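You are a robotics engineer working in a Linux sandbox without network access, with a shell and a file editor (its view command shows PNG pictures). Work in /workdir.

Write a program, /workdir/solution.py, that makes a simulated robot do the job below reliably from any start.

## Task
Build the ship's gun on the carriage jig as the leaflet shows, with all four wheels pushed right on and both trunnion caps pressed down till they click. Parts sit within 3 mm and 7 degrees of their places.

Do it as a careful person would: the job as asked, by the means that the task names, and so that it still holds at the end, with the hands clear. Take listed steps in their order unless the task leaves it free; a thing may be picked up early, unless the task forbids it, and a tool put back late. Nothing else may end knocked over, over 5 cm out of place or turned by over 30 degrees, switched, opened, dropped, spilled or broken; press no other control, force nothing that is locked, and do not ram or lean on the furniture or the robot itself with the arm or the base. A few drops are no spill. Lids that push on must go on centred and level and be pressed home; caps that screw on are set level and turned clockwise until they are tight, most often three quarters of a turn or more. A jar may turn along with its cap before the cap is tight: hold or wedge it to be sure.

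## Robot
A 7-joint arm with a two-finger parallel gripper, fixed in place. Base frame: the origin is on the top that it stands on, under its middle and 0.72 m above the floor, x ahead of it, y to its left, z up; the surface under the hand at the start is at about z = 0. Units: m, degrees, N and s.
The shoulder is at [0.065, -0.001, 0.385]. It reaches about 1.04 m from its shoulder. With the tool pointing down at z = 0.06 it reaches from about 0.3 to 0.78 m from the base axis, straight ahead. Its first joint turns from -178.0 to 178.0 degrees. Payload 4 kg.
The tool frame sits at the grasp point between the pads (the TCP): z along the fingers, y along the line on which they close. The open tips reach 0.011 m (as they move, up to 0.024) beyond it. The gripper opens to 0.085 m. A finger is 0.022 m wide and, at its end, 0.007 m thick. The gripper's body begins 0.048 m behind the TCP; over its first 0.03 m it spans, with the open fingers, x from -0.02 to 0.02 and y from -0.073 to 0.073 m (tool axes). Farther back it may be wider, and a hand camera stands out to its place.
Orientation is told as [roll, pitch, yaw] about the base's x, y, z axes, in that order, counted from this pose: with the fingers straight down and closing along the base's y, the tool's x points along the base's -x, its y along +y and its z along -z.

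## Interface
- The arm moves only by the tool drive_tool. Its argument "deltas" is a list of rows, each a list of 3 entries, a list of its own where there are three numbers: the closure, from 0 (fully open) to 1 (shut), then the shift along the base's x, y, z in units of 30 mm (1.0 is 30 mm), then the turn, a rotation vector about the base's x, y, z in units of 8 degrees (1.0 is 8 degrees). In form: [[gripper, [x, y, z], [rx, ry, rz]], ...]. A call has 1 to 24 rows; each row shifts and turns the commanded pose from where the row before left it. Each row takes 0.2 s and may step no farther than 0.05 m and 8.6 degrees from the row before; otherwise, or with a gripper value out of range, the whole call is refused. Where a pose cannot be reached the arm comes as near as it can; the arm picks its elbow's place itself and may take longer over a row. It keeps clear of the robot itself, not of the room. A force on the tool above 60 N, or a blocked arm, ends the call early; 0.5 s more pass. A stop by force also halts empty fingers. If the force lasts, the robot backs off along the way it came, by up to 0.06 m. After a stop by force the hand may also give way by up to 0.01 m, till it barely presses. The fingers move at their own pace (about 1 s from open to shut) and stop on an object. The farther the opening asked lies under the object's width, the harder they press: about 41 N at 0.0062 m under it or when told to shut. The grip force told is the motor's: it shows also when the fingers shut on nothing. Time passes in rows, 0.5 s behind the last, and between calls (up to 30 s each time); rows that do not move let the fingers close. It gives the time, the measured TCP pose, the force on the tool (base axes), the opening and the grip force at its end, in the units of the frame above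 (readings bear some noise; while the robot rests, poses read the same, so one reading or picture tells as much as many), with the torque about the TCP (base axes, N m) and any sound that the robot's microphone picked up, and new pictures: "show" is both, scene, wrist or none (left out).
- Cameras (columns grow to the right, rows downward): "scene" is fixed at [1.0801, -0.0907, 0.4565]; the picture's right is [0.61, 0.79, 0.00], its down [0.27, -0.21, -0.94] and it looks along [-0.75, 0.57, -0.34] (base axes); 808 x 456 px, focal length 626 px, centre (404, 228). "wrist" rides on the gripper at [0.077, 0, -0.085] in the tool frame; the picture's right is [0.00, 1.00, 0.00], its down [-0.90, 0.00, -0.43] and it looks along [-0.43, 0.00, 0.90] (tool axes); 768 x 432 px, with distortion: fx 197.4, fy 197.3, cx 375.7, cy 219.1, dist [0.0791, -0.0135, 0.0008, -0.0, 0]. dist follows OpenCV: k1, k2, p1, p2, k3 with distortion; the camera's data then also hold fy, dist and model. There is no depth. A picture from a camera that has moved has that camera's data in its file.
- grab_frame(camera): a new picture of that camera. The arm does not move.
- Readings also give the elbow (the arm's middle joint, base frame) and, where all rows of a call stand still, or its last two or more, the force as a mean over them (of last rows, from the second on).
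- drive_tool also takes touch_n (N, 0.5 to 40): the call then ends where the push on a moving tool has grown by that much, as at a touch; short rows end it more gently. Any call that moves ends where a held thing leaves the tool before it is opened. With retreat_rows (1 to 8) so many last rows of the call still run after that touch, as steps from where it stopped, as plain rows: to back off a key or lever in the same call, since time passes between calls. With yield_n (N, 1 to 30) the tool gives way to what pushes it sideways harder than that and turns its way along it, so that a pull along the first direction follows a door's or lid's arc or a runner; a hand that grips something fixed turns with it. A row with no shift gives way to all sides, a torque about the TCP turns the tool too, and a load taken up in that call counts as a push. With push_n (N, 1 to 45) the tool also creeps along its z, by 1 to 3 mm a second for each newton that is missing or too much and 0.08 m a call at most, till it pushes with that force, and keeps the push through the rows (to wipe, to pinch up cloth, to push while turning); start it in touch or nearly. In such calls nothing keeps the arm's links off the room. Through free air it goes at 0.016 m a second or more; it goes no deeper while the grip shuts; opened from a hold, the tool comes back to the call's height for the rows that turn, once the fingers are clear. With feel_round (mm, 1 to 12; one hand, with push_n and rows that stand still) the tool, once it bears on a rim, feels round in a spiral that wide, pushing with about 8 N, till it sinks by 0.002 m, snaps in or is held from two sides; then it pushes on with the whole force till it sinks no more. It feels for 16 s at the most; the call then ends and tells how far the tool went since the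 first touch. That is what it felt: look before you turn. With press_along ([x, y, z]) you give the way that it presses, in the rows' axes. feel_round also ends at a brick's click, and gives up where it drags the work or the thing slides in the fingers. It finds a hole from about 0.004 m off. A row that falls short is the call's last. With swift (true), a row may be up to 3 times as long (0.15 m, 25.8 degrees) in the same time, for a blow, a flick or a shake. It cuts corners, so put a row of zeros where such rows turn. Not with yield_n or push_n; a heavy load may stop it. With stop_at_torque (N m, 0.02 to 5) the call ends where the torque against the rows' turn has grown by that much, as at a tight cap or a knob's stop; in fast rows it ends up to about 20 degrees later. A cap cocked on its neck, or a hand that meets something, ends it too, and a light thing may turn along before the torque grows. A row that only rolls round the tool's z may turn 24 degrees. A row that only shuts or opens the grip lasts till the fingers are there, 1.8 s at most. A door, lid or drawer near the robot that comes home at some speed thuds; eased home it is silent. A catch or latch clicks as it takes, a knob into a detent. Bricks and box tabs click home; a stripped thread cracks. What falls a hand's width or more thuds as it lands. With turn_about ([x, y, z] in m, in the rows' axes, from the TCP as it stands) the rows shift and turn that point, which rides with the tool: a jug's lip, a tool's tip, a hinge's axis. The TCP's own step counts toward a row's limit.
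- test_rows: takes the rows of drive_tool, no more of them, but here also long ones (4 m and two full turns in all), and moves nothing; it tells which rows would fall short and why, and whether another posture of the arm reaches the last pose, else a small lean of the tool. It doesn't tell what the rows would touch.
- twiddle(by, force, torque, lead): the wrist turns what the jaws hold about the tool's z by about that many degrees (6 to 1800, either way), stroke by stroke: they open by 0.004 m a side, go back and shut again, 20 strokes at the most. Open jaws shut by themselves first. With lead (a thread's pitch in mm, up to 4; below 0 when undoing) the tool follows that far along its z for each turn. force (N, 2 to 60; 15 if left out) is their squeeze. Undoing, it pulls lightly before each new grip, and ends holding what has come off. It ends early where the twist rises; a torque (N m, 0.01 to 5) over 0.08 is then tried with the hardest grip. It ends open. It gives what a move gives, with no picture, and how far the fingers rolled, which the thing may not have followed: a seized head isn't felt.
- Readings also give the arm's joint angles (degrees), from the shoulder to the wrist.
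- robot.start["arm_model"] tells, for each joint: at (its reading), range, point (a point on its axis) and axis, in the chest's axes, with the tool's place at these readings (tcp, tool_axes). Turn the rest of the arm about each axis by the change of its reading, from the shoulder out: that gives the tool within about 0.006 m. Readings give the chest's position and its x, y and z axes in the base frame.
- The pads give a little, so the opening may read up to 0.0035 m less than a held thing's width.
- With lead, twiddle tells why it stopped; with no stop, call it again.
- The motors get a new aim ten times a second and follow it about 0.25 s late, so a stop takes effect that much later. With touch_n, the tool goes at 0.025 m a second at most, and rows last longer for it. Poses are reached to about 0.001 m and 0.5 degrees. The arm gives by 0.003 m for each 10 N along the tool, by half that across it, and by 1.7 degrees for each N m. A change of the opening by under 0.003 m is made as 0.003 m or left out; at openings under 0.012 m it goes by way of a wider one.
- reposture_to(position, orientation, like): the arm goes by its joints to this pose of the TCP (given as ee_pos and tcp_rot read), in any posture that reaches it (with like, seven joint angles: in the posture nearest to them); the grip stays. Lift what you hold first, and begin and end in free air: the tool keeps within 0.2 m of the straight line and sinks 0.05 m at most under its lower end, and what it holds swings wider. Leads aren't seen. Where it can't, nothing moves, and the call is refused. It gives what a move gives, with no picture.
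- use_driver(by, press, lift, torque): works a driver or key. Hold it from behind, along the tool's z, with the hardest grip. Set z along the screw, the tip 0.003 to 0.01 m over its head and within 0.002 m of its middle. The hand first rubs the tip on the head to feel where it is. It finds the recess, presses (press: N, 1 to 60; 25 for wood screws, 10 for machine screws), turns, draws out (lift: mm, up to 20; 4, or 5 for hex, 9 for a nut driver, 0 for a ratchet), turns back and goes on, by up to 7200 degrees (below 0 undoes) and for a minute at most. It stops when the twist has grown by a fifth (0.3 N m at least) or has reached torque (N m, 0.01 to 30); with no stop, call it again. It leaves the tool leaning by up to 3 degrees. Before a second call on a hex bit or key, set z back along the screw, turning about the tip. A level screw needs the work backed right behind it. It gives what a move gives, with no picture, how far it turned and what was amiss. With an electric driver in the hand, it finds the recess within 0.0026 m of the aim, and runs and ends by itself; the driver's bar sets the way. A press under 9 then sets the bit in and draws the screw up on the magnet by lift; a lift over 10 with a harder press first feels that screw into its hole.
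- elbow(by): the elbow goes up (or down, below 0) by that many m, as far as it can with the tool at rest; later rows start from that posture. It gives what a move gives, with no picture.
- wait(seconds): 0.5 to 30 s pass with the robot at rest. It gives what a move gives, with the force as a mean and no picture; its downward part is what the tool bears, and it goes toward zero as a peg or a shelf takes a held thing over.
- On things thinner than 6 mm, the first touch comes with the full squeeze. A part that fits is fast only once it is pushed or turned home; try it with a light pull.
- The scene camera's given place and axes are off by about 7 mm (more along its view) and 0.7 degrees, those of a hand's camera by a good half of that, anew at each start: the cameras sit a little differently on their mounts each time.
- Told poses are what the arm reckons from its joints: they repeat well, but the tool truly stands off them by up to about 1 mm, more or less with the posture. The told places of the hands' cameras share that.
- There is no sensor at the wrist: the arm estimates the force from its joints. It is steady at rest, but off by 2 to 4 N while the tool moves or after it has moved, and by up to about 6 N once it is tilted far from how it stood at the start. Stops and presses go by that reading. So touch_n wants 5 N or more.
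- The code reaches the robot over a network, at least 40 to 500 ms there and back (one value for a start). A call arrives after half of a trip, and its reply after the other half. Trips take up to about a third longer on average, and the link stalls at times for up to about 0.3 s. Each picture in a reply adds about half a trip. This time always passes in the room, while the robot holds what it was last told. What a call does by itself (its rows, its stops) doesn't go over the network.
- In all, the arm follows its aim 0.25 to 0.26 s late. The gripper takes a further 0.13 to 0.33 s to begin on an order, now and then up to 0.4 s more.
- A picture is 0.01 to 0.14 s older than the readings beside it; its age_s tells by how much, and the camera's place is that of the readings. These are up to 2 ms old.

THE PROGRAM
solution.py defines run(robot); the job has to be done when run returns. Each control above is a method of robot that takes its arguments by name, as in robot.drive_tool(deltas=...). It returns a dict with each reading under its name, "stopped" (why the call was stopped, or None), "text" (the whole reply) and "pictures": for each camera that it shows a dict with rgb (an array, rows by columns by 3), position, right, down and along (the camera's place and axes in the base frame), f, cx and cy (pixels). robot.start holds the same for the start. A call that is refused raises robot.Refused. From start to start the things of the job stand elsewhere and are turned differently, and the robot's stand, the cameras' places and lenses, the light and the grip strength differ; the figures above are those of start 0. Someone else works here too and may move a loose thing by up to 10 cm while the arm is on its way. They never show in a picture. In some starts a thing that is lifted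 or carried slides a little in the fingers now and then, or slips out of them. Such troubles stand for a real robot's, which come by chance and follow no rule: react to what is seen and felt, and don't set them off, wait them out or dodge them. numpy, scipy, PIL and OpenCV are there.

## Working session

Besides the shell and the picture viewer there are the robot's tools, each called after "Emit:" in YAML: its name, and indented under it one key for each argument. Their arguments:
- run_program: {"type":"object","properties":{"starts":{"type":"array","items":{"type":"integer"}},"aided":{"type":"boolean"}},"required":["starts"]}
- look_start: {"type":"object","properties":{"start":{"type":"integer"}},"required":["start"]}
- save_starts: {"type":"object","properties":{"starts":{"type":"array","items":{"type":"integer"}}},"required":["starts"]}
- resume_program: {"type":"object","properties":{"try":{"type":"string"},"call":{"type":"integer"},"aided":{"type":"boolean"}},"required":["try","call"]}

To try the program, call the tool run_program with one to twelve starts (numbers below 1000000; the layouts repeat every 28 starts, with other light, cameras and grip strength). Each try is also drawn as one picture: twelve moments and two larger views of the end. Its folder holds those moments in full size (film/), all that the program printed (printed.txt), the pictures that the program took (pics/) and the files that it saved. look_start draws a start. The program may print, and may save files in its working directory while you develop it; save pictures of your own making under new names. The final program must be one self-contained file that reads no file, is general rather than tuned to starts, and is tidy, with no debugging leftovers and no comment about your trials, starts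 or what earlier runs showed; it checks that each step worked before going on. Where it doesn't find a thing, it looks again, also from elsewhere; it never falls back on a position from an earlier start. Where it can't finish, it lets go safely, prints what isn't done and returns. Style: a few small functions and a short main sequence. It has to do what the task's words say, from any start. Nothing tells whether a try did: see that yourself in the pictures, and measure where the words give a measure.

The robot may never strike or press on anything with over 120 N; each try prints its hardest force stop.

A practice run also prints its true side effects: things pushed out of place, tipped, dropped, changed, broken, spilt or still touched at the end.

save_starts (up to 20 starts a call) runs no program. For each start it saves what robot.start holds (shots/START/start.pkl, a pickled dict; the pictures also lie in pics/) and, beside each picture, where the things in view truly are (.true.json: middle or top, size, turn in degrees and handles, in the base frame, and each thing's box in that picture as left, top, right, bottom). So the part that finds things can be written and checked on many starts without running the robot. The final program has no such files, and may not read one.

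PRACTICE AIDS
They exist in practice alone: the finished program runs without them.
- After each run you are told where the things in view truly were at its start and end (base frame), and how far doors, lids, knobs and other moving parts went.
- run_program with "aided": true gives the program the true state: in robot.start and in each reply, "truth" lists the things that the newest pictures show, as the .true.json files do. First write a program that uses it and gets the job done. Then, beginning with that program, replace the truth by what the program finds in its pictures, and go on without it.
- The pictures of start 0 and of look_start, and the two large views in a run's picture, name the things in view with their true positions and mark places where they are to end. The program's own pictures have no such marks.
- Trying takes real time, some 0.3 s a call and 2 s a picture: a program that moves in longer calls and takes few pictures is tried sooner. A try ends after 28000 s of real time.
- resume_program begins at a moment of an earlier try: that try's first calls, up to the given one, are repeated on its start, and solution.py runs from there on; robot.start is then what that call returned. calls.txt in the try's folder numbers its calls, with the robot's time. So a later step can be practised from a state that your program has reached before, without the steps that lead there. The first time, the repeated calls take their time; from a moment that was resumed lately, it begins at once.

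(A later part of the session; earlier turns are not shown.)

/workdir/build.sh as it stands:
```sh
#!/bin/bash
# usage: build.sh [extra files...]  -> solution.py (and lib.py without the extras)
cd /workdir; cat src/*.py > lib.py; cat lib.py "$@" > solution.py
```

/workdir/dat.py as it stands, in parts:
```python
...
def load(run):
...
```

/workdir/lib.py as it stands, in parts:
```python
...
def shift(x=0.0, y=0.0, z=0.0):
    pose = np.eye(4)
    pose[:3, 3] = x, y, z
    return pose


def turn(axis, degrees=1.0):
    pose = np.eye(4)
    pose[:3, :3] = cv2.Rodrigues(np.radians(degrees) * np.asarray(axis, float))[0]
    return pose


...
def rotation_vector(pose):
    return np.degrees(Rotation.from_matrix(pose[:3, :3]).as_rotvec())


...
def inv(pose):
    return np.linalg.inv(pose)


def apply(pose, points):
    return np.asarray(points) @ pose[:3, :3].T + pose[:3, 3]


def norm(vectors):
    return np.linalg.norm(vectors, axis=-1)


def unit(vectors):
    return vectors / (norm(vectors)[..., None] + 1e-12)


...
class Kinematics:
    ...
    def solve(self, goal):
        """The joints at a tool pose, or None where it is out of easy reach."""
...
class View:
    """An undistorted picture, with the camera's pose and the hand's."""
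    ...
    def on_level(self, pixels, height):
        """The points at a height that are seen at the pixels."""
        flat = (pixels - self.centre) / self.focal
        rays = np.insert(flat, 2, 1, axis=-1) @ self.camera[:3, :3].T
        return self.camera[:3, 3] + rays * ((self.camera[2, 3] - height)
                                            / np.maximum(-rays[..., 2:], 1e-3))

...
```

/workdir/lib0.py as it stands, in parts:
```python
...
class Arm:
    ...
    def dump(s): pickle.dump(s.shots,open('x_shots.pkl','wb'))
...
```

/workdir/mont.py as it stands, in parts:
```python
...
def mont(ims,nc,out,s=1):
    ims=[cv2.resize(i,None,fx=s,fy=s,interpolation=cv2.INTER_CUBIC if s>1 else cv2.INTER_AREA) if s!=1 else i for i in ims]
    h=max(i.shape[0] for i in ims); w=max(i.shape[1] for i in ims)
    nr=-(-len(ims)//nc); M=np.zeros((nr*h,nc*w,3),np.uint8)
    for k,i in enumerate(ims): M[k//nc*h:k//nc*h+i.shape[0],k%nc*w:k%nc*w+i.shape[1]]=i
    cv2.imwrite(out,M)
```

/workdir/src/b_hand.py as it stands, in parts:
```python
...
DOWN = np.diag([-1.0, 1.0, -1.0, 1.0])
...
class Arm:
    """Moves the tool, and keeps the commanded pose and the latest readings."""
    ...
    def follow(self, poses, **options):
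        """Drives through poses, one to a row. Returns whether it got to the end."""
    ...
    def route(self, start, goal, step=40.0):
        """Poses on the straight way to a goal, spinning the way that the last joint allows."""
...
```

View /workdir/start0/pics/000_scene.png

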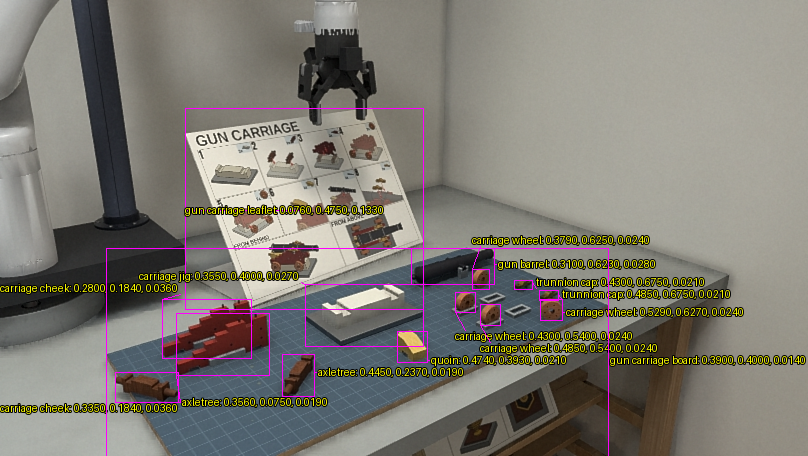

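View /workdir/v/a.png

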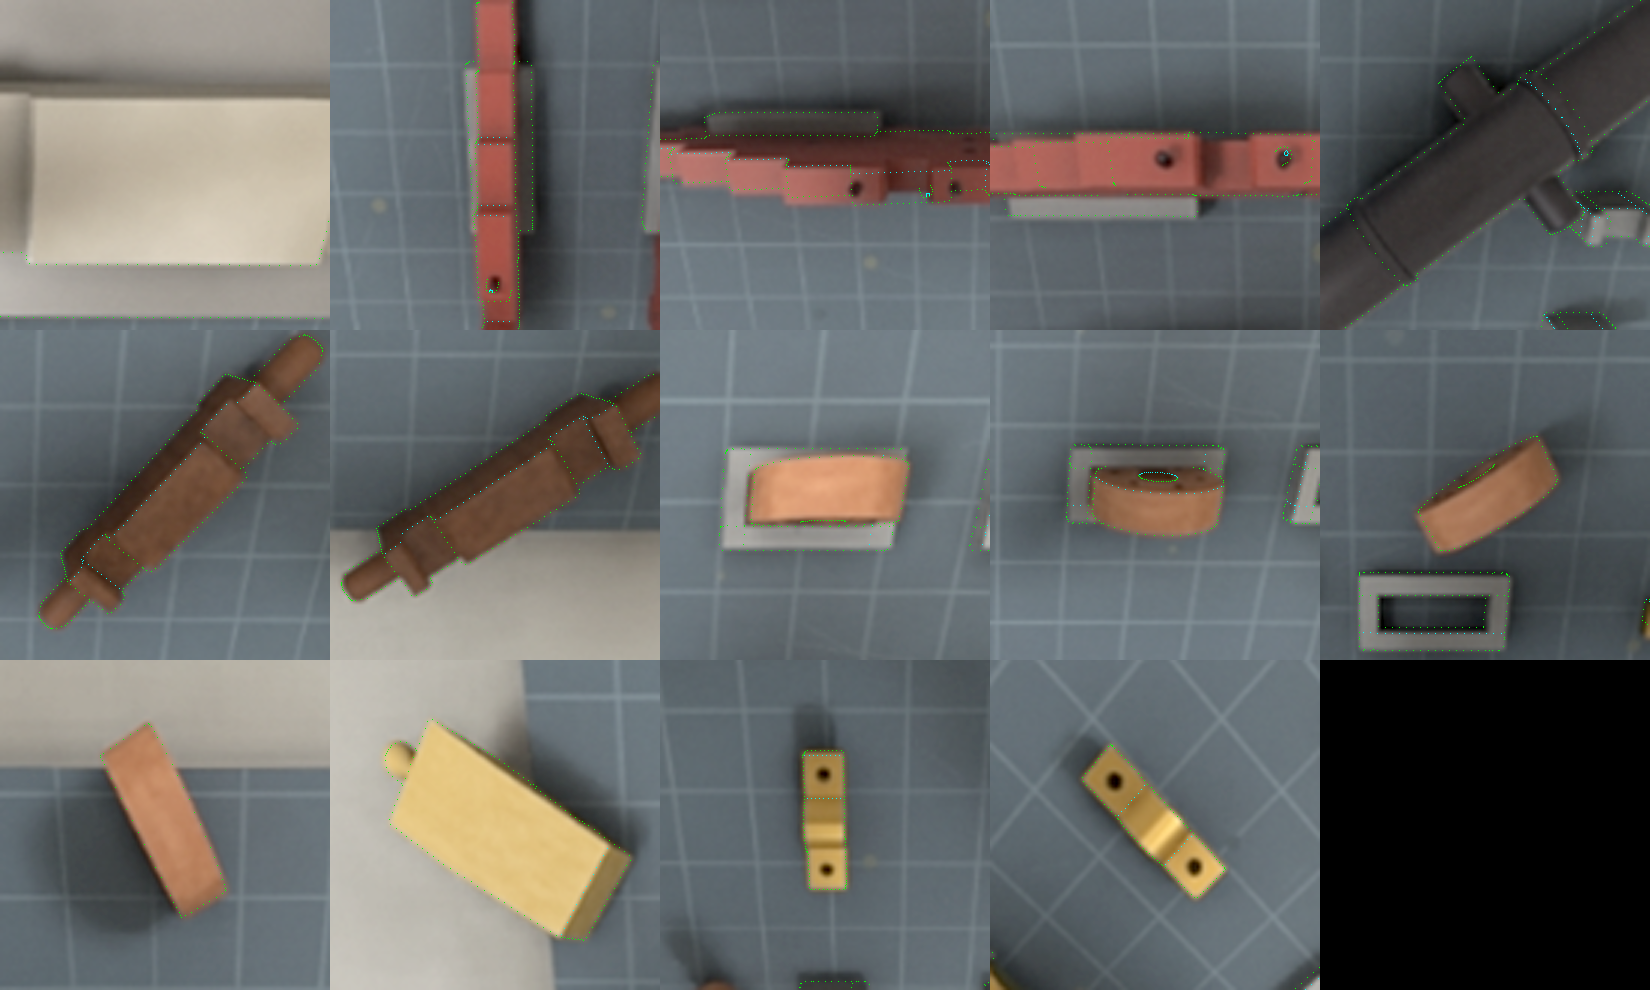

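```bash
cd /workdir && python3 tab.py && cat shots/0/pics/000_scene.true.json | head -c 1500
```

```text
== 0 board [0.39 0.4 ] 90.0 ee [0.12 0.51 0.28] cam [ 1.08 -0.09  0.46] 15
     axle(-325,34,19;-148,t0) axle(-163,-55,19;-51,t0) ch(-216,110) ch(-216,55) ji(-0,35) w whee(225,11,24;-176,t0) w whee(227,-139,24;-41,t0) ba(223,80) leaf(75,314,133;9,t0) quoi(-7,-84,21;-96,t0) ca(275,-40) ca(275,-95)
== 1 board [0.29 0.45] 90.0 ee [0.5  0.23 0.34] cam [ 0.67 -0.26  0.52] 13
     axle(53,-101,19;-130,t0) axle(-173,-9,19;115,t0) ch(-216,110) ch(-216,55) whee(163,-20,24;-174,t0) whee(259,-2,24;-113,t0) whee(165,-134,24;-154,t0) w ba(224,80) quoi(-70,-112,21;-50,t0) ca(275,-40) ca(275,-95)
== 2 board [0.29 0.45] 90.0 ee [-0.01  0.43  0.25] cam [ 0.66 -0.27  0.42] 15
     axle(85,-188,7;-73,t90) axle(-41,-134,19;-134,t0) ch ch ji w whee(212,-3,24;-5,t0) w whee(250,-151,24;-150,t0) ba leaf(46,316,133;3,t0) quoi(-276,-97,21;-23,t0) ca ca
== 3 board [0.34 0.45] 90.0 ee [0.03 0.49 0.33] cam [ 0.98 -0.26  0.36] 15
     axle(-361,-114,15;88,t10) axle(-41,-85,19;-71,t0) ch ch ji w w w whee(251,-142,24;68,t0) ba leaf(3,295,133;-2,t0) quoi(-234,-161,21;171,t0) ca ca
== 4 board [0.4  0.44] 180.0 ee [0.54 0.02 0.27] cam [1.25 1.3  0.58] 13
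     axle(-306,-57,19;100,t0) axle(-186,-140,19;54,t0) ch ch whee(163,-5,24;156,t0) w whee(161,-200,5;-16,t90) w ba leaf(-101,302,133;4,t0) quoi(1,-144,21;38,t0) ca ca
== 5 board [0.34 0.4 ] 90.0 ee [0.29 0.46 0.28] cam [ 1.31 -0.41  0.53] 15
     axle(12,-100,19;141,t0) axle(-259,-152,19;-54,t0) ch ch ji w whee(212,-9,24;32,t0) w whee(236,-152,24;-61,t0) barr(194,116,23;38,t24) leaf(115,328,133;5,t0) quoi(-347,-105,16;-34,t18) ca ca
== 6 board [0.24 0.45] 90.0 ee [0.12 0.44 0.34] cam [ 0.62 -0.25  0.44] 15
     axle(-139,-102,19;-59,t0) axle(-169,15,19;87,t0) ch ch ji w w w w ba leaf(109,321,133;-4,t0) quoi(-89,-186,12;-52,t0) ca ca
== 7 board [0.29 0.45] 90.0 ee [0.14 0.43 0.32] cam [ 0.95 -0.12  0.38] 15
     axle(-210,-72,19;-23,t0) axle(-296,16,19;82,t0) ch ch ji w whee(236,15,24;162,t0) w whee(210,-126,24;-4,t0) ba leaf(-17,323,133;1,t0) quoi(-209,-155,21;123,t0) ca ca
== 8 board [0.24 0.45] 90.0 ee [0.06 0.46 0.33] cam [ 0.52 -0.4   0.35] 15
     axle(-138,-176,7;97,t90) axle(-339,38,19;17,t0) ch ch ji w whee(260,-7,24;122,t0) whee(158,-156,24;21,t0) w ba leaf(77,297,133;2,t0) quoi(-95,-90,21;3,t0) ca ca
== 9 board [0.4  0.44] 180.0 ee [0.54 0.08 0.35] cam [1.02 0.98 0.53] 13
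     axle(-68,-159,17;143,t8) axle(-140,-12,19;-86,t0) ch ch w whee(246,-6,24;-17,t0) w w barr(-17,129,22;1,t21) leaf(-70,324,133;3,t0) quoi(-228,-154,21;73,t0) ca ca
== 10 board [0.24 0.45] 90.0 ee [0.3  0.38 0.28] cam [ 0.54 -0.32  0.46] 15
     axle(-158,-4,19;72,t0) axle(20,-159,19;-74,t0) ch ch ji w whee(213,-11,24;120,t0) whee(180,-181,15;55,t0) whee(240,-134,24;161,t0) barr(163,142,22;176,t1) leaf(1,318,133;-4,t0) quoi(-258,-151,21;-121,t0) ca ca
== 11 board [0.34 0.4 ] 90.0 ee [0.22 0.4  0.36] cam [ 0.81 -0.36  0.36] 15
     axle(-242,-182,7;8,t90) axle(-2,-57,19;117,t0) ch ch ji whee(146,0,24;70,t0) whee(249,-13,24;11,t0) w whee(216,-124,24;-166,t0) ba leaf(91,311,133;-8,t0) quoi(-74,-130,21;101,t0) ca ca
== 12 board [0.4  0.44] 180.0 ee [0.14 0.54 0.25] cam [1.12 0.98 0.46] 14
     axle(-328,55,19;-174,t0) axle(-334,-132,17;-50,t9) ch ch ji w w w w barr(197,146,22;-173,t20) quoi(-46,-54,21;94,t0) ca ca
== 13 board [0.29 0.45] 90.0 ee [-0.03  0.46  0.29] cam [ 0.8  -0.58  0.51] 14
     axle(-44,-145,19;-13,t0) axle(-210,-142,19;76,t0) ch ch ji whee(145,-7,24;54,t0) whee(232,14,24;84,t0) whee(149,-162,24;68,t0) whee(235,-115,24;-100,t0) barr(231,130,22;169,t11) leaf(26,307,133;-2,t0) quoi(-147,-23,21;47,t0) ca
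== 14 board [0.29 0.4 ] 90.0 ee [0.04 0.46 0.29] cam [ 0.74 -0.31  0.51] 15
     axle(-338,-9,16;76,t8) axle(-315,-95,19;-105,t0) ch ch ji w w w whee(218,-114,24;162,t0) ba leaf(69,318,133;-1,t0) quoi(-127,-171,19;-92,t18) ca ca
== 15 board [ 0.523 -0.043] 135.0 ee [ 0.4  -0.37  0.34] cam [ 1.41 -0.17  0.35] 14
     axle(-327,0,17;-116,t6) axle(-42,-100,19;-120,t0) ch ch ji w w whee(111,-176,15;9,t0) whee(254,-143,24;-126,t0) barr(145,77,25;74,t11) leaf(-11,328,133;-11,t0) quoi(-163,-147,21;-80,t0) ca ca
== 16 board [0.29 0.4 ] 90.0 ee [0.46 0.35 0.27] cam [ 0.81 -0.37  0.33] 14
     axle(-14,-42,19;-97,t0) axle(-334,-103,17;-75,t7) ch ch ji whee(166,4,24;-97,t0) whee(260,3,24;80,t0) whee(164,-135,24;-144,t0) w ba quoi(-101,-100,21;-117,t0) ca ca
== 17 board [0.4  0.44] 180.0 ee [0.33 0.32 0.36] cam [1.28 0.52 0.35] 15
     axle(56,-142,19;-174,t0) axle(-93,-158,19;-89,t0) ch ch ji w w whee(153,-118,24;83,t0) whee(233,-127,24;-112,t0) barr(258,105,22;94,t11) leaf(-29,323,133;-5,t0) quoi(-293,14,21;-23,t0) ca ca
== 18 board [ 0.45 -0.24] 0.0 ee [ 0.44 -0.34  0.31] cam [-0.33 -0.64  0.46] 14
     axle(-338,6,19;11,t0) axle(-259,-60,19;-105,t0) ch ch ji whee(148,5,24;-30,t0) w w w barr(212,79,23;-174,t11) quoi(-104,9,21;97,t0) ca ca
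== 19 board [0.34 0.4 ] 90.0 ee [0.22 0.46 0.3 ] cam [ 0.95 -0.29  0.45] 15
     axle(132,-149,19;-69,t0) axle(-238,-93,19;-17,t0) ch ch ji w whee(226,4,24;141,t0) w whee(229,-131,24;39,t0) ba leaf(65,293,133;-3,t0) quoi(-364,-50,11;99,t90) ca ca
== 20 board [0.29 0.4 ] 90.0 ee [0.4  0.27 0.33] cam [ 0.81 -0.27  0.4 ] 14
     axle(-282,-17,19;-173,t0) axle(-50,-184,7;-96,t90) ch ch ji whee(165,14,24;-73,t0) whee(244,1,24;161,t0) whee(168,-149,24;-29,t0) whee(237,-141,24;-139,t0) ba quoi(-31,-71,21;-154,t0) ca ca
== 21 board [0.24 0.45] 90.0 ee [0.14 0.52 0.27] cam [ 0.71 -0.3   0.41] 15
     axle(-45,-179,15;51,t10) axle(-177,-19,19;118,t0) ch ch ji w whee(229,13,24;114,t0) w w barr(86,148,22;8,t11) leaf(6,331,133;7,t0) quoi(-293,-112,21;-176,t0) ca ca
== 22 board [0.34 0.4 ] 90.0 ee [0.43 0.24 0.28] cam [ 0.77 -0.28  0.55] 14
     axle(-222,5,19;-75,t0) axle(46,-84,19;-106,t0) ch ch ji w whee(260,3,24;-108,t0) w w barr(250,131,22;-16,t2) quoi(-252,-121,21;93,t0) ca ca
== 23 board [0.24 0.45] 90.0 ee [0.3  0.33 0.33] cam [ 0.82 -0.21  0.35] 14
     axle(57,-173,15;105,t11) axle(-168,-181,7;-92,t90) ch ch ji w whee(210,3,24;152,t0) w whee(230,-139,24;69,t0) ba quoi(-136,5,21;-124,t0) ca ca
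== 24 board [0.34 0.4 ] 90.0 ee [0.54 0.01 0.3 ] cam [ 0.73 -0.48  0.36] 12
     axle(-317,-138,19;174,t0) axle(-413,11,10;-167,t0) ch ch w w w whee(210,-130,24;-175,t0) ba quoi(-265,3,21;163,t0) ca ca
== 25 board [0.488 0.078] 45.0 ee [ 0.49 -0.31  0.28] cam [ 0.29 -1.08  0.55] 12
     axle(53,-76,19;67,t0) axle(-245,1,19;86,t0) ch ch w w whee(147,-124,24;-114,t0) whee(220,-144,24;14,t0) barr(168,77,22;117,t12) quoi(-22,-148,21;172,t0) ca ca
== 26 board [0.34 0.4 ] 90.0 ee [0.54 0.08 0.26] cam [ 1.   -0.22  0.32] 12
     axle(-173,-91,19;144,t0) axle(19,-109,19;170,t0) ch ch w whee(257,11,24;-50,t0) whee(147,-126,24;-137,t0) w ba quoi(-309,8,21;-171,t0) ca ca
== 27 board [0.4  0.34] 180.0 ee [0.4  0.17 0.3 ] cam [1.45 0.91 0.66] 15
     axle(-219,-171,15;-150,t10) axle(-65,-164,16;-38,t11) ch ch ji w whee(225,-12,24;9,t0) whee(161,-135,24;-127,t0) whee(224,-148,24;-58,t0) barr(186,96,22;-19,t11) leaf(-64,298,133;0,t0) quoi(-320,-69,21;93,t0) ca ca
{"time_s": 0.0, "things": [{"name": "axletree", "centre": [0.356, 0.075, 0.019], "size": [0.014, 0.09, 0.02], "yaw": -58.0, "tilt": 0, "foot_top_z": [0.009, 0.029], "box": [115, 372, 178, 402]}, {"name": "carriage cheek", "centre": [0.28, 0.184, 0.036], "size": [0.126, 0.009, 0.053], "yaw": 90.0, "tilt": 0, "foot_top_z": [0.009, 0.062], "box": [162, 299, 251, 358]}, {"name": "axletree", "centre": [0.445, 0.237, 0.019], "size": [0.014, 0.09, 0.02], "yaw": 39.0, "tilt": 0, "foot_top_z": [0.009, 0.029], "box": [282, 354, 314, 396]}, {"name": "carriage cheek", "centre": [0.335, 0.184, 0.036], "size": [0.126, 0.009, 0.053], "yaw": 90.0, "tilt": 0, "foot_top_z": [0.009, 0.062], "box": [176, 313, 269, 375]}, {"name": "carriage wheel", "centre": [0.43, 0.54, 0.024], "size": [0.031, 0.01, 0.031], "yaw": 90.0, "tilt": 0, "foot_top_z": [0.009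, 0.04], "box": [455, 292, 475, 312]}, {"name": "carriage wheel", "centre": [0.379, 0.625, 0.024], "size": [0.031, 0.01, 0.031], "yaw": -86.0, "tilt": 0, "foot_top_z": [0.009, 0.04], "box": [472, 269, 489, 289]}, {"name": "carriage wheel", "centre": [0.485, 0.54, 0.024], "size": [0.031, 0.01, 0.031], "yaw": 90.0, "tilt": 0, "foot_top_z": [0.009, 0.04], "box": [480, 304, 500, 325]}, {"name": "carriage wheel", "centre": [0.529, 0.627, 0.024], "size": [0.031, 0.01, 0.031], "yaw": 49.0, "tilt": 0, "foot_top_z": [0.009, 0.04], "box": [540, 299, 562, 320]}, {"name": "quoin", "centre": [0.474, 0.393, 0.021], "size": [0.05, 0.022, 0.023], "yaw": -6.0, "tilt
```

```bash
cd /workdir && python3 -c "
import pickle,numpy as np
d=pickle.load(open('shots/8/start.pkl','rb'))
print({k:v for k,v in d.items() if k not in('pictures','text')})
"; grep -rh -i "fall short\|falls short\|reach" runs/*/printed.txt | head -10; ls runs; cat runs/009_start2/printed.txt | head -20; cat mont.py crop.py
```

```text
{'stopped': None, 'time': 0.0, 'ee_pos': [0.0552, 0.4564, 0.3326], 'tcp_rot': [0.0, 0.0, -0.1], 'contact_force': [0.0, 0.0, 0.0], 'torque': [0.0, 0.0, 0.0], 'finger_gap': 0.0853, 'gripper_force': 0.3, 'joint angles': [86.9, 23.9, -5.1, 90.1, 2.2, 66.0, 87.4], 'elbow': [0.0751, 0.1701, 0.7699], 'chest position': [0.0001, 0.0001, 0.3849], 'chest axes': [[1.0, -0.0002, 0.0], [0.0002, 1.0, 0.0], [0.0, 0.0, 1.0]], 'arm_model': {'at': [86.93, 23.94, -5.08, 90.13, 2.24, 66.04, 87.44], 'range': [[-175.0, 175.0], [-126.0, 126.0], [-175.0, 175.0], [2.0, 145.0], [-175.0, 175.0], [-117.0, 117.0], [-175.0, 175.0]], 'point': [[0.06, 0.0, -0.1283], [0.0654, -0.0003, 0.0], [0.0763, 0.0846, 0.1923], [0.0745, 0.1697, 0.3848], [0.0598, 0.3598, 0.3003], [0.0555, 0.4565, 0.2573], [0.0552, 0.4564, 0.0898]], 'axis':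 [[0.0, 0.0, 1.0], [-0.9986, 0.0535, 0.0], [-0.0217, -0.4053, -0.9139], [-0.999, -0.0275, 0.0359], [0.0397, -0.9128, 0.4064], [-0.9991, -0.0434, 0.0003], [0.0002, 0.0003, 1.0]], 'slides': [False, False, False, False, False, False, False], 'tcp': [0.0552, 0.4564, -0.0522], 'tool_axes': [[-1.0, 0.0013, 0.0002], [0.0013, 1.0, -0.0003], [-0.0002, -0.0003, -1.0]]}}
out of reach, approached as far as the arm can: row 5 (row 5: joint 6, 7 at its end (1 is at the shoulder); short by 0.002 m and 8.0 degrees)
would fall short: row 1 (row 1: joint 6, 7 at its end (1 is at the shoulder); short by 0.278 m and 101.0 degrees; another posture of the arm reaches the last pose)
would fall short: row 1 (row 1: joint 6, 7 at its end (1 is at the shoulder); short by 0.161 m and 65.0 degrees; another posture of the arm reaches the last pose)
would fall short: row 1 (row 1: joint 6, 7 at its end (1 is at the shoulder); short by 0.328 m and 99.0 degrees; another posture of the arm reaches the last pose)
every row is in reach
would fall short: row 1 (row 1: joint 6, 7 at its end (1 is at the shoulder); short by 0.368 m and 99.0 degrees; another posture of the arm reaches the last pose)
would fall short: row 1 (row 1: joint 6 at its end (1 is at the shoulder); short by 0.213 m and 66.0 degrees; another posture of the arm reaches the last pose)
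would fall short: row 1 (row 1: joint 6, 7 at its end (1 is at the shoulder); short by 0.361 m and 99.0 degrees; another posture of the arm reaches the last pose)
would fall short: row 1 (row 1: joint 6, 7 at its end (1 is at the shoulder); short by 0.232 m and 70.0 degrees; no clear posture reaches the last pose from here; it does with the tool turned by [2.0, 0.0, -30.0] degrees about the base axes)
would fall short: row 1 (row 1: joint 6, 7 at its end (1 is at the shoulder); short by 0.321 m and 99.0 degrees; another posture of the arm reaches the last pose)
002_start1
004_start0
005_start0
006_start0
007_start0
008_start6
009_start2
009_start4
009_start5
[88.2, 62.6, 51.2, 68.7, -35.7, 79.1, -130.7] [0.0799, 0.3749, 0.574]
[82.5, 45.1, 38.8, 102.5, -58.9, 41.7, -99.2] [0.1061, 0.2982, 0.6792]
[70.6, 31.5, 26.0, 123.7, -26.8, 30.4, -24.4] [0.139, 0.207, 0.742]
[64.7, 49.9, 19.1, 83.2, -32.6, 66.4, -32.1] [0.2031, 0.29, 0.6539]
[80.3, 61.7, 26.5, 53.5, -24.9, 69.6, -58.0] [0.1279, 0.3662, 0.5818]
[68.7, 48.6, 9.6, 82.3, -0.1, 62.6, 28.7] [0.1802, 0.293, 0.662]
[47.7, 36.7, -7.8, 111.0, -12.0, 20.9, 47.4] [0.233, 0.1819, 0.723]
[27.9, 35.7, -23.6, 114.9, 24.5, 34.4, 112.0] [0.2781, 0.1089, 0.7281]
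[33.6, 57.7, -32.3, 72.7, 11.5, 66.8, 119.3] [0.3578, 0.1909, 0.612]
[58.5, 65.9, -22.7, 44.1, 21.5, 72.9, 105.1] [0.2649, 0.323, 0.5592]
[ 0.03  3.33 -0.43 -0.08  0.06  0.06] [2.8970e+02 4.5002e+02 9.7300e+00 1.0000e-02 0.0000e+00 8.9930e+01] 0.11505962914045015
import cv2,numpy as np
def mont(ims,nc,out,s=1):
    ims=[cv2.resize(i,None,fx=s,fy=s,interpolation=cv2.INTER_CUBIC if s>1 else cv2.INTER_AREA) if s!=1 else i for i in ims]
    h=max(i.shape[0] for i in ims); w=max(i.shape[1] for i in ims)
    nr=-(-len(ims)//nc); M=np.zeros((nr*h,nc*w,3),np.uint8)
    for k,i in enumerate(ims): M[k//nc*h:k//nc*h+i.shape[0],k%nc*w:k%nc*w+i.shape[1]]=i
    cv2.imwrite(out,M)
import sys,cv2
f=sys.argv[1]; x0,y0,x1,y1=map(int,sys.argv[2:6]); s=float(sys.argv[6]); o=sys.argv[7] if len(sys.argv)>7 else 'v/c.png'
im=cv2.imread(f)[y0:y1,x0:x1]
cv2.imwrite(o,cv2.resize(im,None,fx=s,fy=s,interpolation=cv2.INTER_CUBIC))
```

View /workdir/shots/8/pics/000_scene.png

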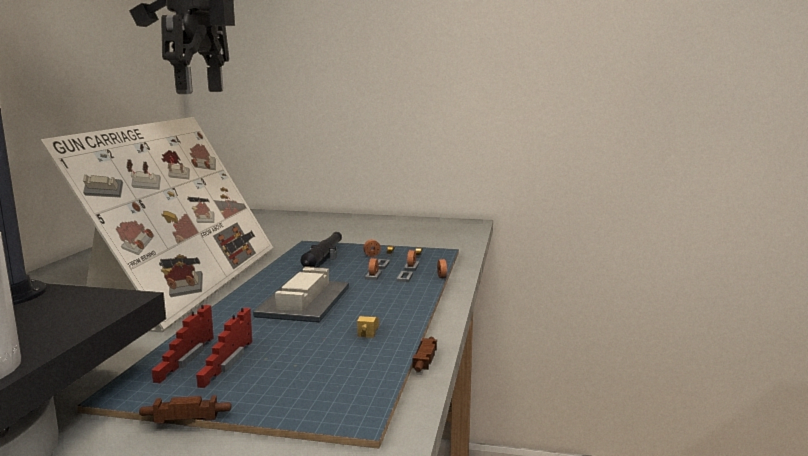

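```bash
cd /workdir && python3 -c "
from mont import *
mont([cv2.imread(f'shots/{s}/pics/000_scene.png') for s in (4,27,6,13,25,18)],2,'v/a.png')"
```

```text
(no output)
```

View /workdir/v/a.png

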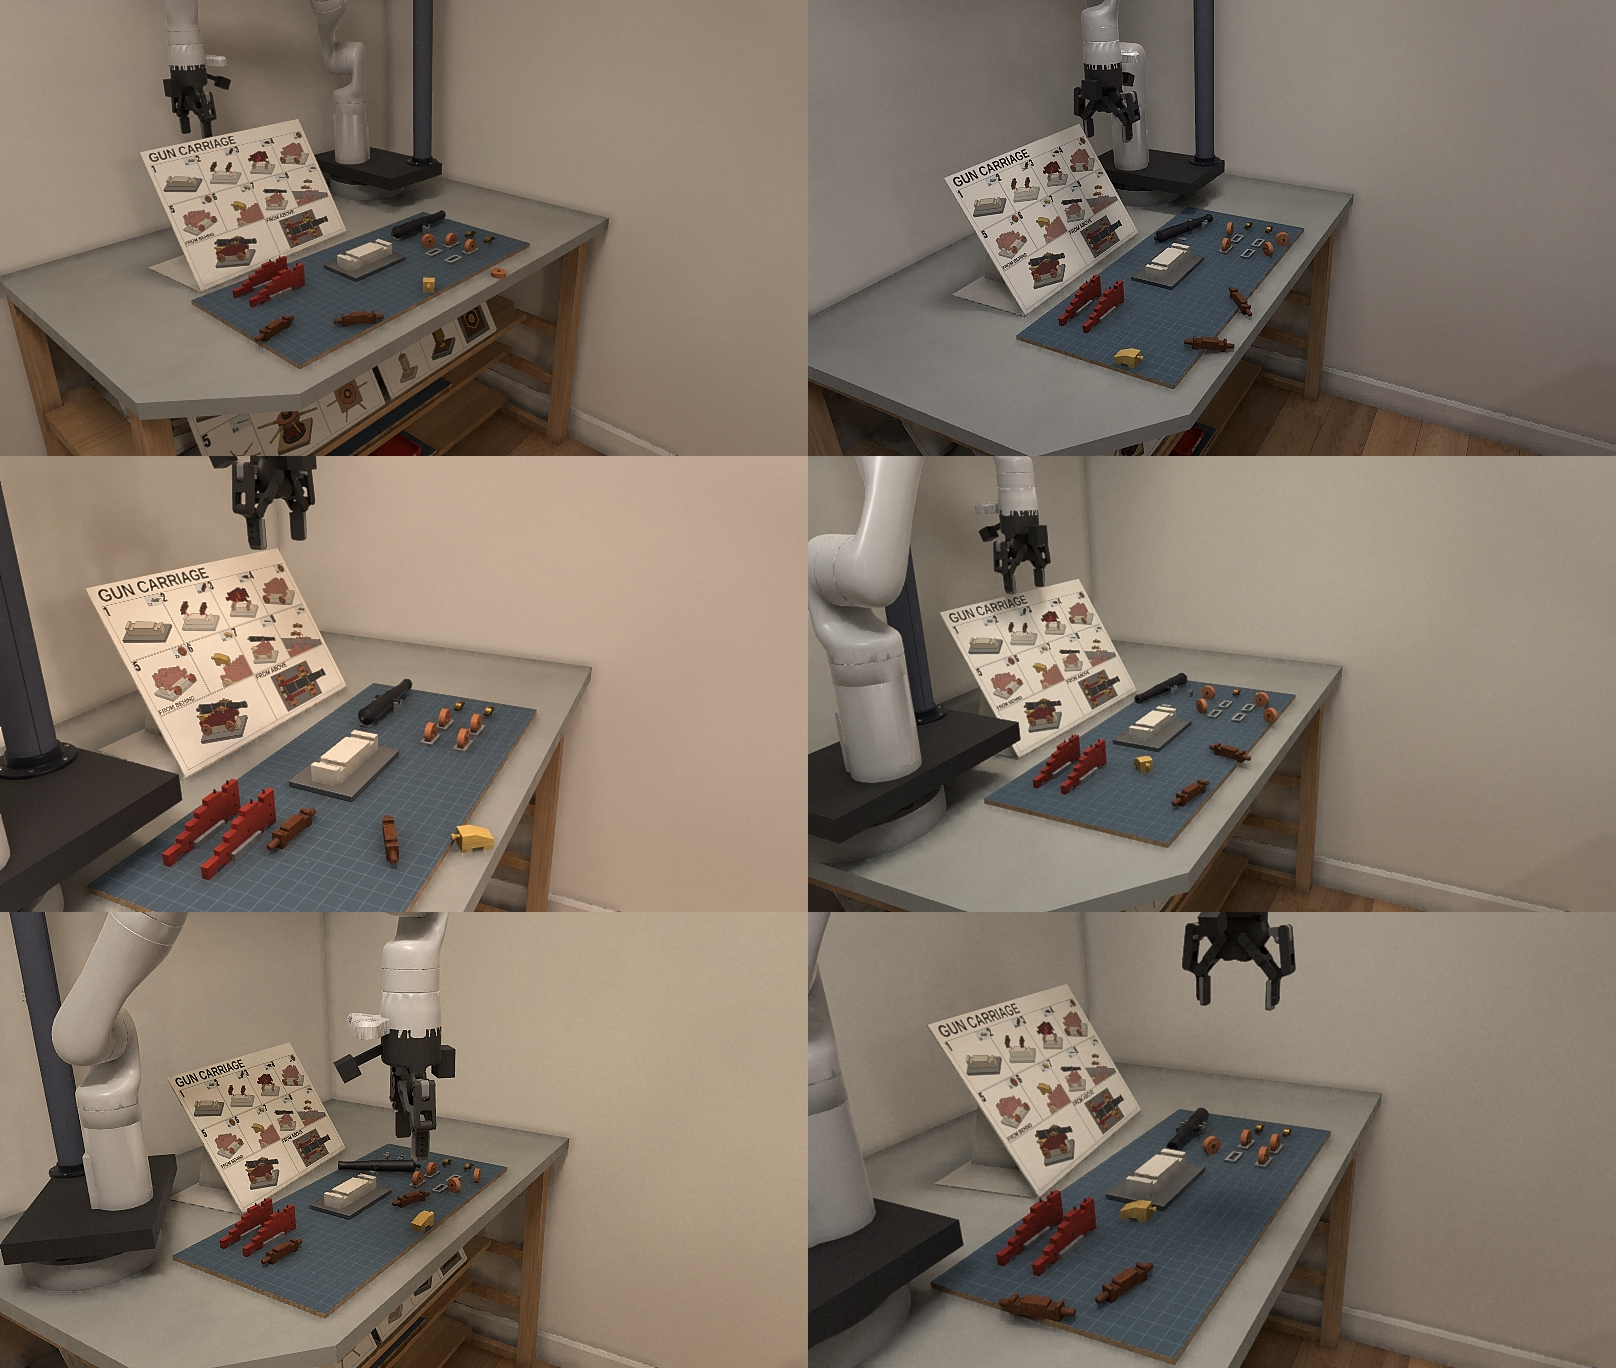

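```bash
cd /workdir && cat > t_room.py <<'E'
from lib import *
import pickle
from tab import things
def V(s): return View(pickle.load(open(f'shots/{s}/start.pkl','rb'))['pictures']['scene'])
def tri(obs):
    A=np.zeros((3,3));b=np.zeros(3);R=[]
    for s,px in obs:
        v=V(s); d=unit(np.r_[(np.array(px)-v.centre)/v.focal,1]@v.camera[:3,:3].T); P=np.eye(3)-np.outer(d,d); A+=P;b+=P@v.camera[:3,3];R.append((P,v.camera[:3,3]))
    p=np.linalg.solve(A,b); return p.round(),[round(norm(P@(p-c))) for P,c in R]
print('corner',tri([(8,(164,293)),(6,(182,321)),(13,(211,269)),(25,(175,245)),(18,(154,308))]))
print('column',tri([(6,(38,306)),(4,(424,160)),(27,(400,160)),(25,(65,258))]))
for s,px in [(4,(413,171)),(4,(440,167)),(27,(369,172)),(27,(416,166)),(25,(124,324)),(25,(1,338)),(25,(175,245)),(8,(164,293))]:
    print(s,V(s).on_level(np.array(px,float),100).round())
B={4:shift(400,440,9)@turn(Z,180),27:shift(400,340,9)@turn(Z,180),6:shift(240,450,9)@turn(Z,90),13:shift(290,450,9)@turn(Z,90),25:shift(488,78,9)@turn(Z,45),18:shift(450,-240,9)}
for s,px in [(4,(607,218)),(27,(545,196)),(6,(591,211)),(13,(533,211)),(25,(568,227)),(18,(573,182)),(4,(302,397)),(4,(135,404)),(4,(0,275)),(25,(325,187))]:
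    print(s,apply(inv(B[s]),V(s).on_level(np.array(px,float),0)).round())
E
python3 t_room.py
```

```text
corner (array([204.,  68., 133.]), [18, 69, 53, 72, 139])
column (array([-71., 173., 105.]), [18, 34, 20, 14])
4 [-68. 129. 100.]
4 [-156.  158.  100.]
27 [ 92. 165. 100.]
27 [ -4. 256. 100.]
25 [  75. -147.  100.]
25 [ -91. -152.  100.]
25 [115. 196. 100.]
8 [129. 196. 100.]
4 [ 738. -169.   -9.]
27 [ 588. -230.   -9.]
6 [ 651. -221.   -9.]
13 [ 691. -212.   -9.]
25 [ 643. -217.   -9.]
18 [ 688. -219.   -9.]
4 [-357. -200.   -9.]
4 [-538.  -29.   -9.]
4 [-525.  643.   -9.]
25 [625. 601.  -9.]
```

```bash
cd /workdir && cat >> t_room.py <<'E'
print('corner',tri([(8,(164,293)),(6,(182,321)),(13,(211,269)),(25,(175,245))]))
for z in (80,90,100,110):
  print(z,[V(s).on_level(np.array(px,float),z)[:2].round().tolist() for s,px in [(8,(164,293)),(6,(182,321)),(13,(211,269)),(25,(175,245)),(18,(154,308)),(4,(413,171)),(27,(369,172))]])
for s in range(28):
    d=pickle.load(open(f'shots/{s}/start.pkl','rb')); print(s,d['arm_model']['point'][0],d['chest position'],end=' | ')
E
python3 t_room.py | tail -7
```

```text
25 [625. 601.  -9.]
corner (array([109., 235.,  89.]), [6, 6, 12, 3])
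80 [[97.0, 245.0], [105.0, 243.0], [72.0, 280.0], [108.0, 253.0], [163.0, -95.0], [-123.0, 80.0], [43.0, 138.0]]
90 [[113.0, 221.0], [119.0, 229.0], [89.0, 260.0], [112.0, 225.0], [150.0, -110.0], [-95.0, 104.0], [68.0, 151.0]]
100 [[129.0, 196.0], [133.0, 216.0], [106.0, 240.0], [115.0, 196.0], [137.0, -124.0], [-68.0, 129.0], [92.0, 165.0]]
110 [[145.0, 172.0], [147.0, 202.0], [123.0, 220.0], [119.0, 168.0], [124.0, -138.0], [-40.0, 154.0], [116.0, 178.0]]
0 [0.06, 0.0, -0.1283] [0.0001, -0.0001, 0.3846] | 1 [0.06, 0.0, -0.1283] [0.0, 0.0001, 0.3846] | 2 [0.06, 0.0, -0.1283] [-0.0001, 0.0001, 0.3847] | 3 [0.06, 0.0, -0.1283] [0.0, 0.0001, 0.3848] | 4 [0.06, 0.0, -0.1283] [0.0001, 0.0, 0.3846] | 5 [0.06, 0.0, -0.1283] [0.0, -0.0001, 0.3847] | 6 [0.06, 0.0, -0.1283] [0.0001, 0.0001, 0.3847] | 7 [0.06, 0.0, -0.1283] [-0.0002, -0.0001, 0.3847] | 8 [0.06, 0.0, -0.1283] [0.0001, 0.0001, 0.3849] | 9 [0.06, 0.0, -0.1283] [0.0, 0.0, 0.3848] | 10 [0.06, 0.0, -0.1283] [-0.0002, 0.0001, 0.3847] | 11 [0.06, 0.0, -0.1283] [0.0001, -0.0002, 0.3848] | 12 [0.06, 0.0, -0.1283] [0.0001, -0.0001, 0.3849] | 13 [0.06, 0.0, -0.1283] [-0.0001, 0.0001, 0.3848] | 14 [0.06, 0.0, -0.1283] [-0.0001, -0.0001, 0.3848] | 15 [0.06, 0.0, -0.1283] [0.0, 0.0002, 0.3848] | 16 [0.06, 0.0, -0.1283] [-0.0002, 0.0002, 0.3851] | 17 [0.06, 0.0, -0.1283] [0.0001, 0.0001, 0.3847] | 18 [0.06, 0.0, -0.1283] [-0.0, -0.0, 0.3848] | 19 [0.06, 0.0, -0.1283] [0.0002, -0.0002, 0.3848] | 20 [0.06, 0.0, -0.1283] [-0.0, 0.0, 0.3848] | 21 [0.06, 0.0, -0.1283] [-0.0, -0.0, 0.3847] | 22 [0.06, 0.0, -0.1283] [0.0001, -0.0001, 0.3849] | 23 [0.06, 0.0, -0.1283] [-0.0, -0.0001, 0.3848] | 24 [0.06, 0.0, -0.1283] [0.0001, -0.0, 0.3849] | 25 [0.06, 0.0, -0.1283] [-0.0, -0.0001, 0.3849] | 26 [0.06, 0.0, -0.1283] [-0.0, -0.0001, 0.3848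] | 27 [0.06, 0.0, -0.1283] [-0.0002, 0.0001, 0.3847] | 
```

```bash
cd /workdir && cat > ex2.py <<'E'

import pickle
def run(robot):
    arm=Arm(robot); shots=[]
    def snap(name):
        r=robot.grab_frame(camera='wrist')
        shots.append((name,r['pictures']['wrist'],arm.pose,arm.gap,r.get('truth')))
    def go(goal):
        ok=arm.follow(arm.route(arm.aim,goal)+[goal]); print(ok,arm.reply['joint angles'])
    go(shift(z=max(0,360-arm.aim[2,3]))@arm.aim)
    for x,y,z,s in [(330,250,360,-90),(300,250,330,-135),(330,50,330,-180),(300,-200,330,-200)]:
        go(shift(x,y,z)@turn(Z,s)@DOWN); snap('a')
    go(shift(330,250,360)@turn(Z,-90)@DOWN)
    for x,y,z in [(130,247,60),(185,247,60),(202,111,30),(250,111,30),(300,111,30),(200,200,30),(130,300,30)]:
      for s in (-90,-180,-270,0):
        out=[]
        g=shift(x,y,z)@turn(Z,s)@DOWN
        up=shift(x,y,200)@turn(Z,s)@DOWN
        chain=[arm.aim]+arm.route(arm.aim,up,400)[::3]+[up,g]
        rows=[[0.7,((b-a)[:3,3]/30).tolist(),(rotation_vector(b@inv(a))/8).tolist()] for a,b in zip(chain,chain[1:])]
        r=robot.test_rows(deltas=rows)
        j=arm.kinematics.solve(g)
        print(x,y,z,s,len(rows),None if j is None else j.round(),r['text'][:330])
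    print(r.keys())
    pickle.dump((shots,robot.start['pictures']['scene']),open('x_shots.pkl','wb'))
E
./build.sh ex2.py
```

```text
(no output)
```

Emit:
run_program:
  starts: [8,4]

```text
start 8: the program ran to its end; ended at 18 s after 38 calls; force stops 0; side effects: none; picture: runs/010_start8/film.png
truly, at the start (base frame, m): axletree middle [0.416, 0.312, 0.007], turned -173.0 degrees; carriage cheek middle [0.13, 0.234, 0.036], turned 90.0 degrees; axletree middle [0.202, 0.111, 0.019], turned 107.0 degrees; carriage cheek middle [0.185, 0.234, 0.036], turned 90.0 degrees; carriage wheel middle [0.28, 0.59, 0.024], turned 90.0 degrees; carriage wheel middle [0.247, 0.71, 0.024], turned -148.0 degrees; carriage wheel middle [0.396, 0.608, 0.024], turned 111.0 degrees; carriage wheel middle [0.335, 0.652, 0.024], turned 90.0 degrees; quoin middle [0.33, 0.355, 0.021], turned 93.0 degrees; gun barrel middle [0.16, 0.673, 0.028], turned 90.0 degrees; trunnion cap middle [0.28, 0.725, 0.021], turned 90.0 degrees; trunnion cap middle [0.335, 0.725, 0.021], turned 90.0 degrees; gun carriage leaflet middle [-0.057, 0.527, 0.133], turned 92.0 degrees; carriage jig middle [0.205, 0.45, 0.027], turned 90.0 degrees; gun carriage board middle [0.24, 0.45, 0.014], turned 90.0 degrees
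truly, at the end (base frame, m): axletree middle [0.416, 0.312, 0.007], turned -173.0 degrees; carriage cheek middle [0.13, 0.234, 0.036], turned 90.0 degrees; axletree middle [0.202, 0.111, 0.019], turned 107.0 degrees; carriage cheek middle [0.185, 0.234, 0.036], turned 90.0 degrees; carriage wheel middle [0.28, 0.59, 0.024], turned 90.0 degrees; carriage wheel middle [0.247, 0.71, 0.024], turned -148.0 degrees; carriage wheel middle [0.396, 0.608, 0.024], turned 111.0 degrees; carriage wheel middle [0.335, 0.652, 0.024], turned 90.0 degrees; quoin middle [0.33, 0.355, 0.021], turned 93.0 degrees; gun barrel middle [0.16, 0.673, 0.028], turned 90.0 degrees; trunnion cap middle [0.28, 0.725, 0.021], turned 90.0 degrees; trunnion cap middle [0.335, 0.725, 0.021], turned 90.0 degrees; carriage jig middle [0.205, 0.45, 0.027], turned 90.0 degrees; gun carriage board middle [0.24, 0.45, 0.014], turned 90.0 degrees
nd (1 is at the shoulder); short by 0.029 m and 11.0 degrees; no clear posture reaches the last pose from here; it does with the tool turned by [-15.0, 0.0, 0.0] degrees about the base axes)
202 111 30 -270 10 None would fall short: row 8, 9, 10 (row 8: joint 4 at its end (1 is at the shoulder); short by 0.01 m and 7.0 degrees; no clear posture reaches the last pose from here; it does with the tool turned by [-15.0, 0.0, 0.0] degrees about the base axes)
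202 111 30 0 6 None would fall short: row 5, 6 (row 5: joint 4 at its end (1 is at the shoulder); short by 0.026 m and 10.0 degrees; no clear posture reaches the last pose from here; it does with the tool turned by [-15.0, 0.0, 0.0] degrees about the base axes)
250 111 30 -90 3 None would fall short: row 3 (row 3: joint 4 at its end (1 is at the shoulder); short by 0.118 m and 0.0 degrees; no clear posture reaches the last pose from here; it does with the tool turned by [0.0, 15.0, 0.0] degrees about the base axes)
250 111 30 -180 6 None would fall short: row 6 (row 6: joint 4 at its end (1 is at the shoulder); short by 0.118 m and 0.0 degrees; no clear posture reaches the last pose from here; it does with the tool turned by [-15.0, 0.0, 0.0] degrees about the base axes)
250 111 30 -270 10 None would fall short: row 10 (row 10: joint 4, 7 at its end (1 is at the shoulder); short by 0.128 m and 0.0 degrees; no clear posture reaches the last pose from here; it does with the tool turned by [-15.0, 0.0, 0.0] degrees about the base axes)
250 111 30 0 6 None would fall short: row 6 (row 6: joint 4 at its end (1 is at the shoulder); short by 0.118 m and 0.0 degrees; no clear posture reaches the last pose from here; it does with the tool turned by [-15.0, 0.0, 0.0] degrees about the base axes)
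300 111 30 -90 3 None every row is in reach
300 111 30 -180 6 None every row is in reach
300 111 30 -270 10 None every row is in reach
300 111 30 0 6 None every row is in reach
200 200 30 -90 3 None every row is in reach
200 200 30 -180 6 None every row is in reach
200 200 30 -270 10 None every row is in reach
200 200 30 0 6 None every row is in reach
130 300 30 -90 3 [ 77.  50.   0. 133.   0.  -3.  13.] every row is in reach
130 300 30 -180 6 [ 77.  50.   0. 133.   0.  -3. -77.] every row is in reach
130 300 30 -270 10 [  77.   50.    0.  133.    0.   -3. -167.] every row is in reach
130 300 30 0 6 [ 77.  50.   0. 133.   0.  -3. 103.] every row is in reach
dict_keys(['stopped', 'text', 'every row is in reach', 'pictures'])

start 4: the program ran to its end; ended at 22 s after 39 calls; force stops 1, the hardest at 64 N; side effects: none; picture: runs/010_start4/film.png
truly, at the start (base frame, m): axletree middle [0.706, 0.497, 0.019], turned -80.0 degrees; carriage cheek middle [0.616, 0.33, 0.036], turned -180.0 degrees; axletree middle [0.586, 0.58, 0.019], turned -126.0 degrees; carriage cheek middle [0.616, 0.385, 0.036], turned -180.0 degrees; carriage wheel middle [0.237, 0.445, 0.024], turned -24.0 degrees; carriage wheel middle [0.198, 0.48, 0.024], turned 180.0 degrees; carriage wheel middle [0.239, 0.64, 0.005], turned 164.0 degrees; carriage wheel middle [0.198, 0.535, 0.024], turned 180.0 degrees; quoin middle [0.399, 0.584, 0.021], turned -142.0 degrees; gun barrel middle [0.176, 0.36, 0.028], turned -180.0 degrees; trunnion cap middle [0.125, 0.48, 0.021], turned 180.0 degrees; trunnion cap middle [0.125, 0.535, 0.021], turned 180.0 degrees; gun carriage leaflet middle [0.501, 0.138, 0.133], turned -176.0 degrees
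truly, at the end (base frame, m): axletree middle [0.706, 0.497, 0.019], turned -80.0 degrees; carriage cheek middle [0.616, 0.33, 0.036], turned -180.0 degrees; axletree middle [0.586, 0.58, 0.019], turned -126.0 degrees; carriage cheek middle [0.616, 0.385, 0.036], turned -180.0 degrees; carriage wheel middle [0.237, 0.445, 0.024], turned -24.0 degrees; carriage wheel middle [0.198, 0.48, 0.024], turned 180.0 degrees; carriage wheel middle [0.239, 0.64, 0.005], turned 164.0 degrees; carriage wheel middle [0.198, 0.535, 0.024], turned 180.0 degrees; quoin middle [0.399, 0.584, 0.021], turned -142.0 degrees; gun barrel middle [0.176, 0.36, 0.028], turned -180.0 degrees; trunnion cap middle [0.125, 0.48, 0.021], turned 180.0 degrees; trunnion cap middle [0.125, 0.535, 0.021], turned 180.0 degrees; gun carriage leaflet middle [0.501, 0.138, 0.133], turned -176.0 degrees; carriage jig middle [0.4, 0.405, 0.027], turned 180.0 degrees; gun carriage board middle [0.4, 0.44, 0.014], turned 180.0 degrees
 end (1 is at the shoulder); short by 0.02 m and 7.0 degrees; no clear posture reaches the last pose from here; it does with the tool turned by [-15.0, 0.0, 0.0] degrees about the base axes)
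202 111 30 -270 10 None would fall short: row 8, 9, 10 (row 8: joint 4, 7 at its end (1 is at the shoulder); short by 0.007 m and 4.0 degrees; no clear posture reaches the last pose from here; it does with the tool turned by [-15.0, 0.0, 0.0] degrees about the base axes)
202 111 30 0 6 None would fall short: row 5, 6 (row 5: joint 4 at its end (1 is at the shoulder); short by 0.019 m and 7.0 degrees; no clear posture reaches the last pose from here; it does with the tool turned by [-15.0, 0.0, 0.0] degrees about the base axes)
250 111 30 -90 3 None would fall short: row 3 (row 3: joint 4 at its end (1 is at the shoulder); short by 0.096 m and 0.0 degrees; no clear posture reaches the last pose from here; it does with the tool turned by [0.0, 15.0, 0.0] degrees about the base axes)
250 111 30 -180 6 None would fall short: row 6 (row 6: joint 4 at its end (1 is at the shoulder); short by 0.117 m and 0.0 degrees; no clear posture reaches the last pose from here; it does with the tool turned by [-15.0, 0.0, 0.0] degrees about the base axes)
250 111 30 -270 10 None would fall short: row 10 (row 10: joint 4 at its end (1 is at the shoulder); short by 0.145 m and 0.0 degrees; no clear posture reaches the last pose from here; it does with the tool turned by [-15.0, 0.0, 0.0] degrees about the base axes)
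250 111 30 0 6 None would fall short: row 6 (row 6: joint 4 at its end (1 is at the shoulder); short by 0.115 m and 0.0 degrees; no clear posture reaches the last pose from here; it does with the tool turned by [-15.0, 0.0, 0.0] degrees about the base axes)
300 111 30 -90 3 None every row is in reach
300 111 30 -180 6 None every row is in reach
300 111 30 -270 10 None every row is in reach
300 111 30 0 6 None every row is in reach
200 200 30 -90 3 None every row is in reach
200 200 30 -180 6 None every row is in reach
200 200 30 -270 10 None every row is in reach
200 200 30 0 6 None every row is in reach
130 300 30 -90 3 [ 77.  50.   0. 133.   0.  -3.  13.] every row is in reach
130 300 30 -180 6 [ 77.  50.   0. 133.   0.  -3. -77.] every row is in reach
130 300 30 -270 10 [  77.   50.    0.  133.    0.   -3. -167.] every row is in reach
130 300 30 0 6 [ 77.  50.   0. 133.   0.  -3. 103.] every row is in reach
dict_keys(['stopped', 'text', 'every row is in reach', 'pictures'])
```

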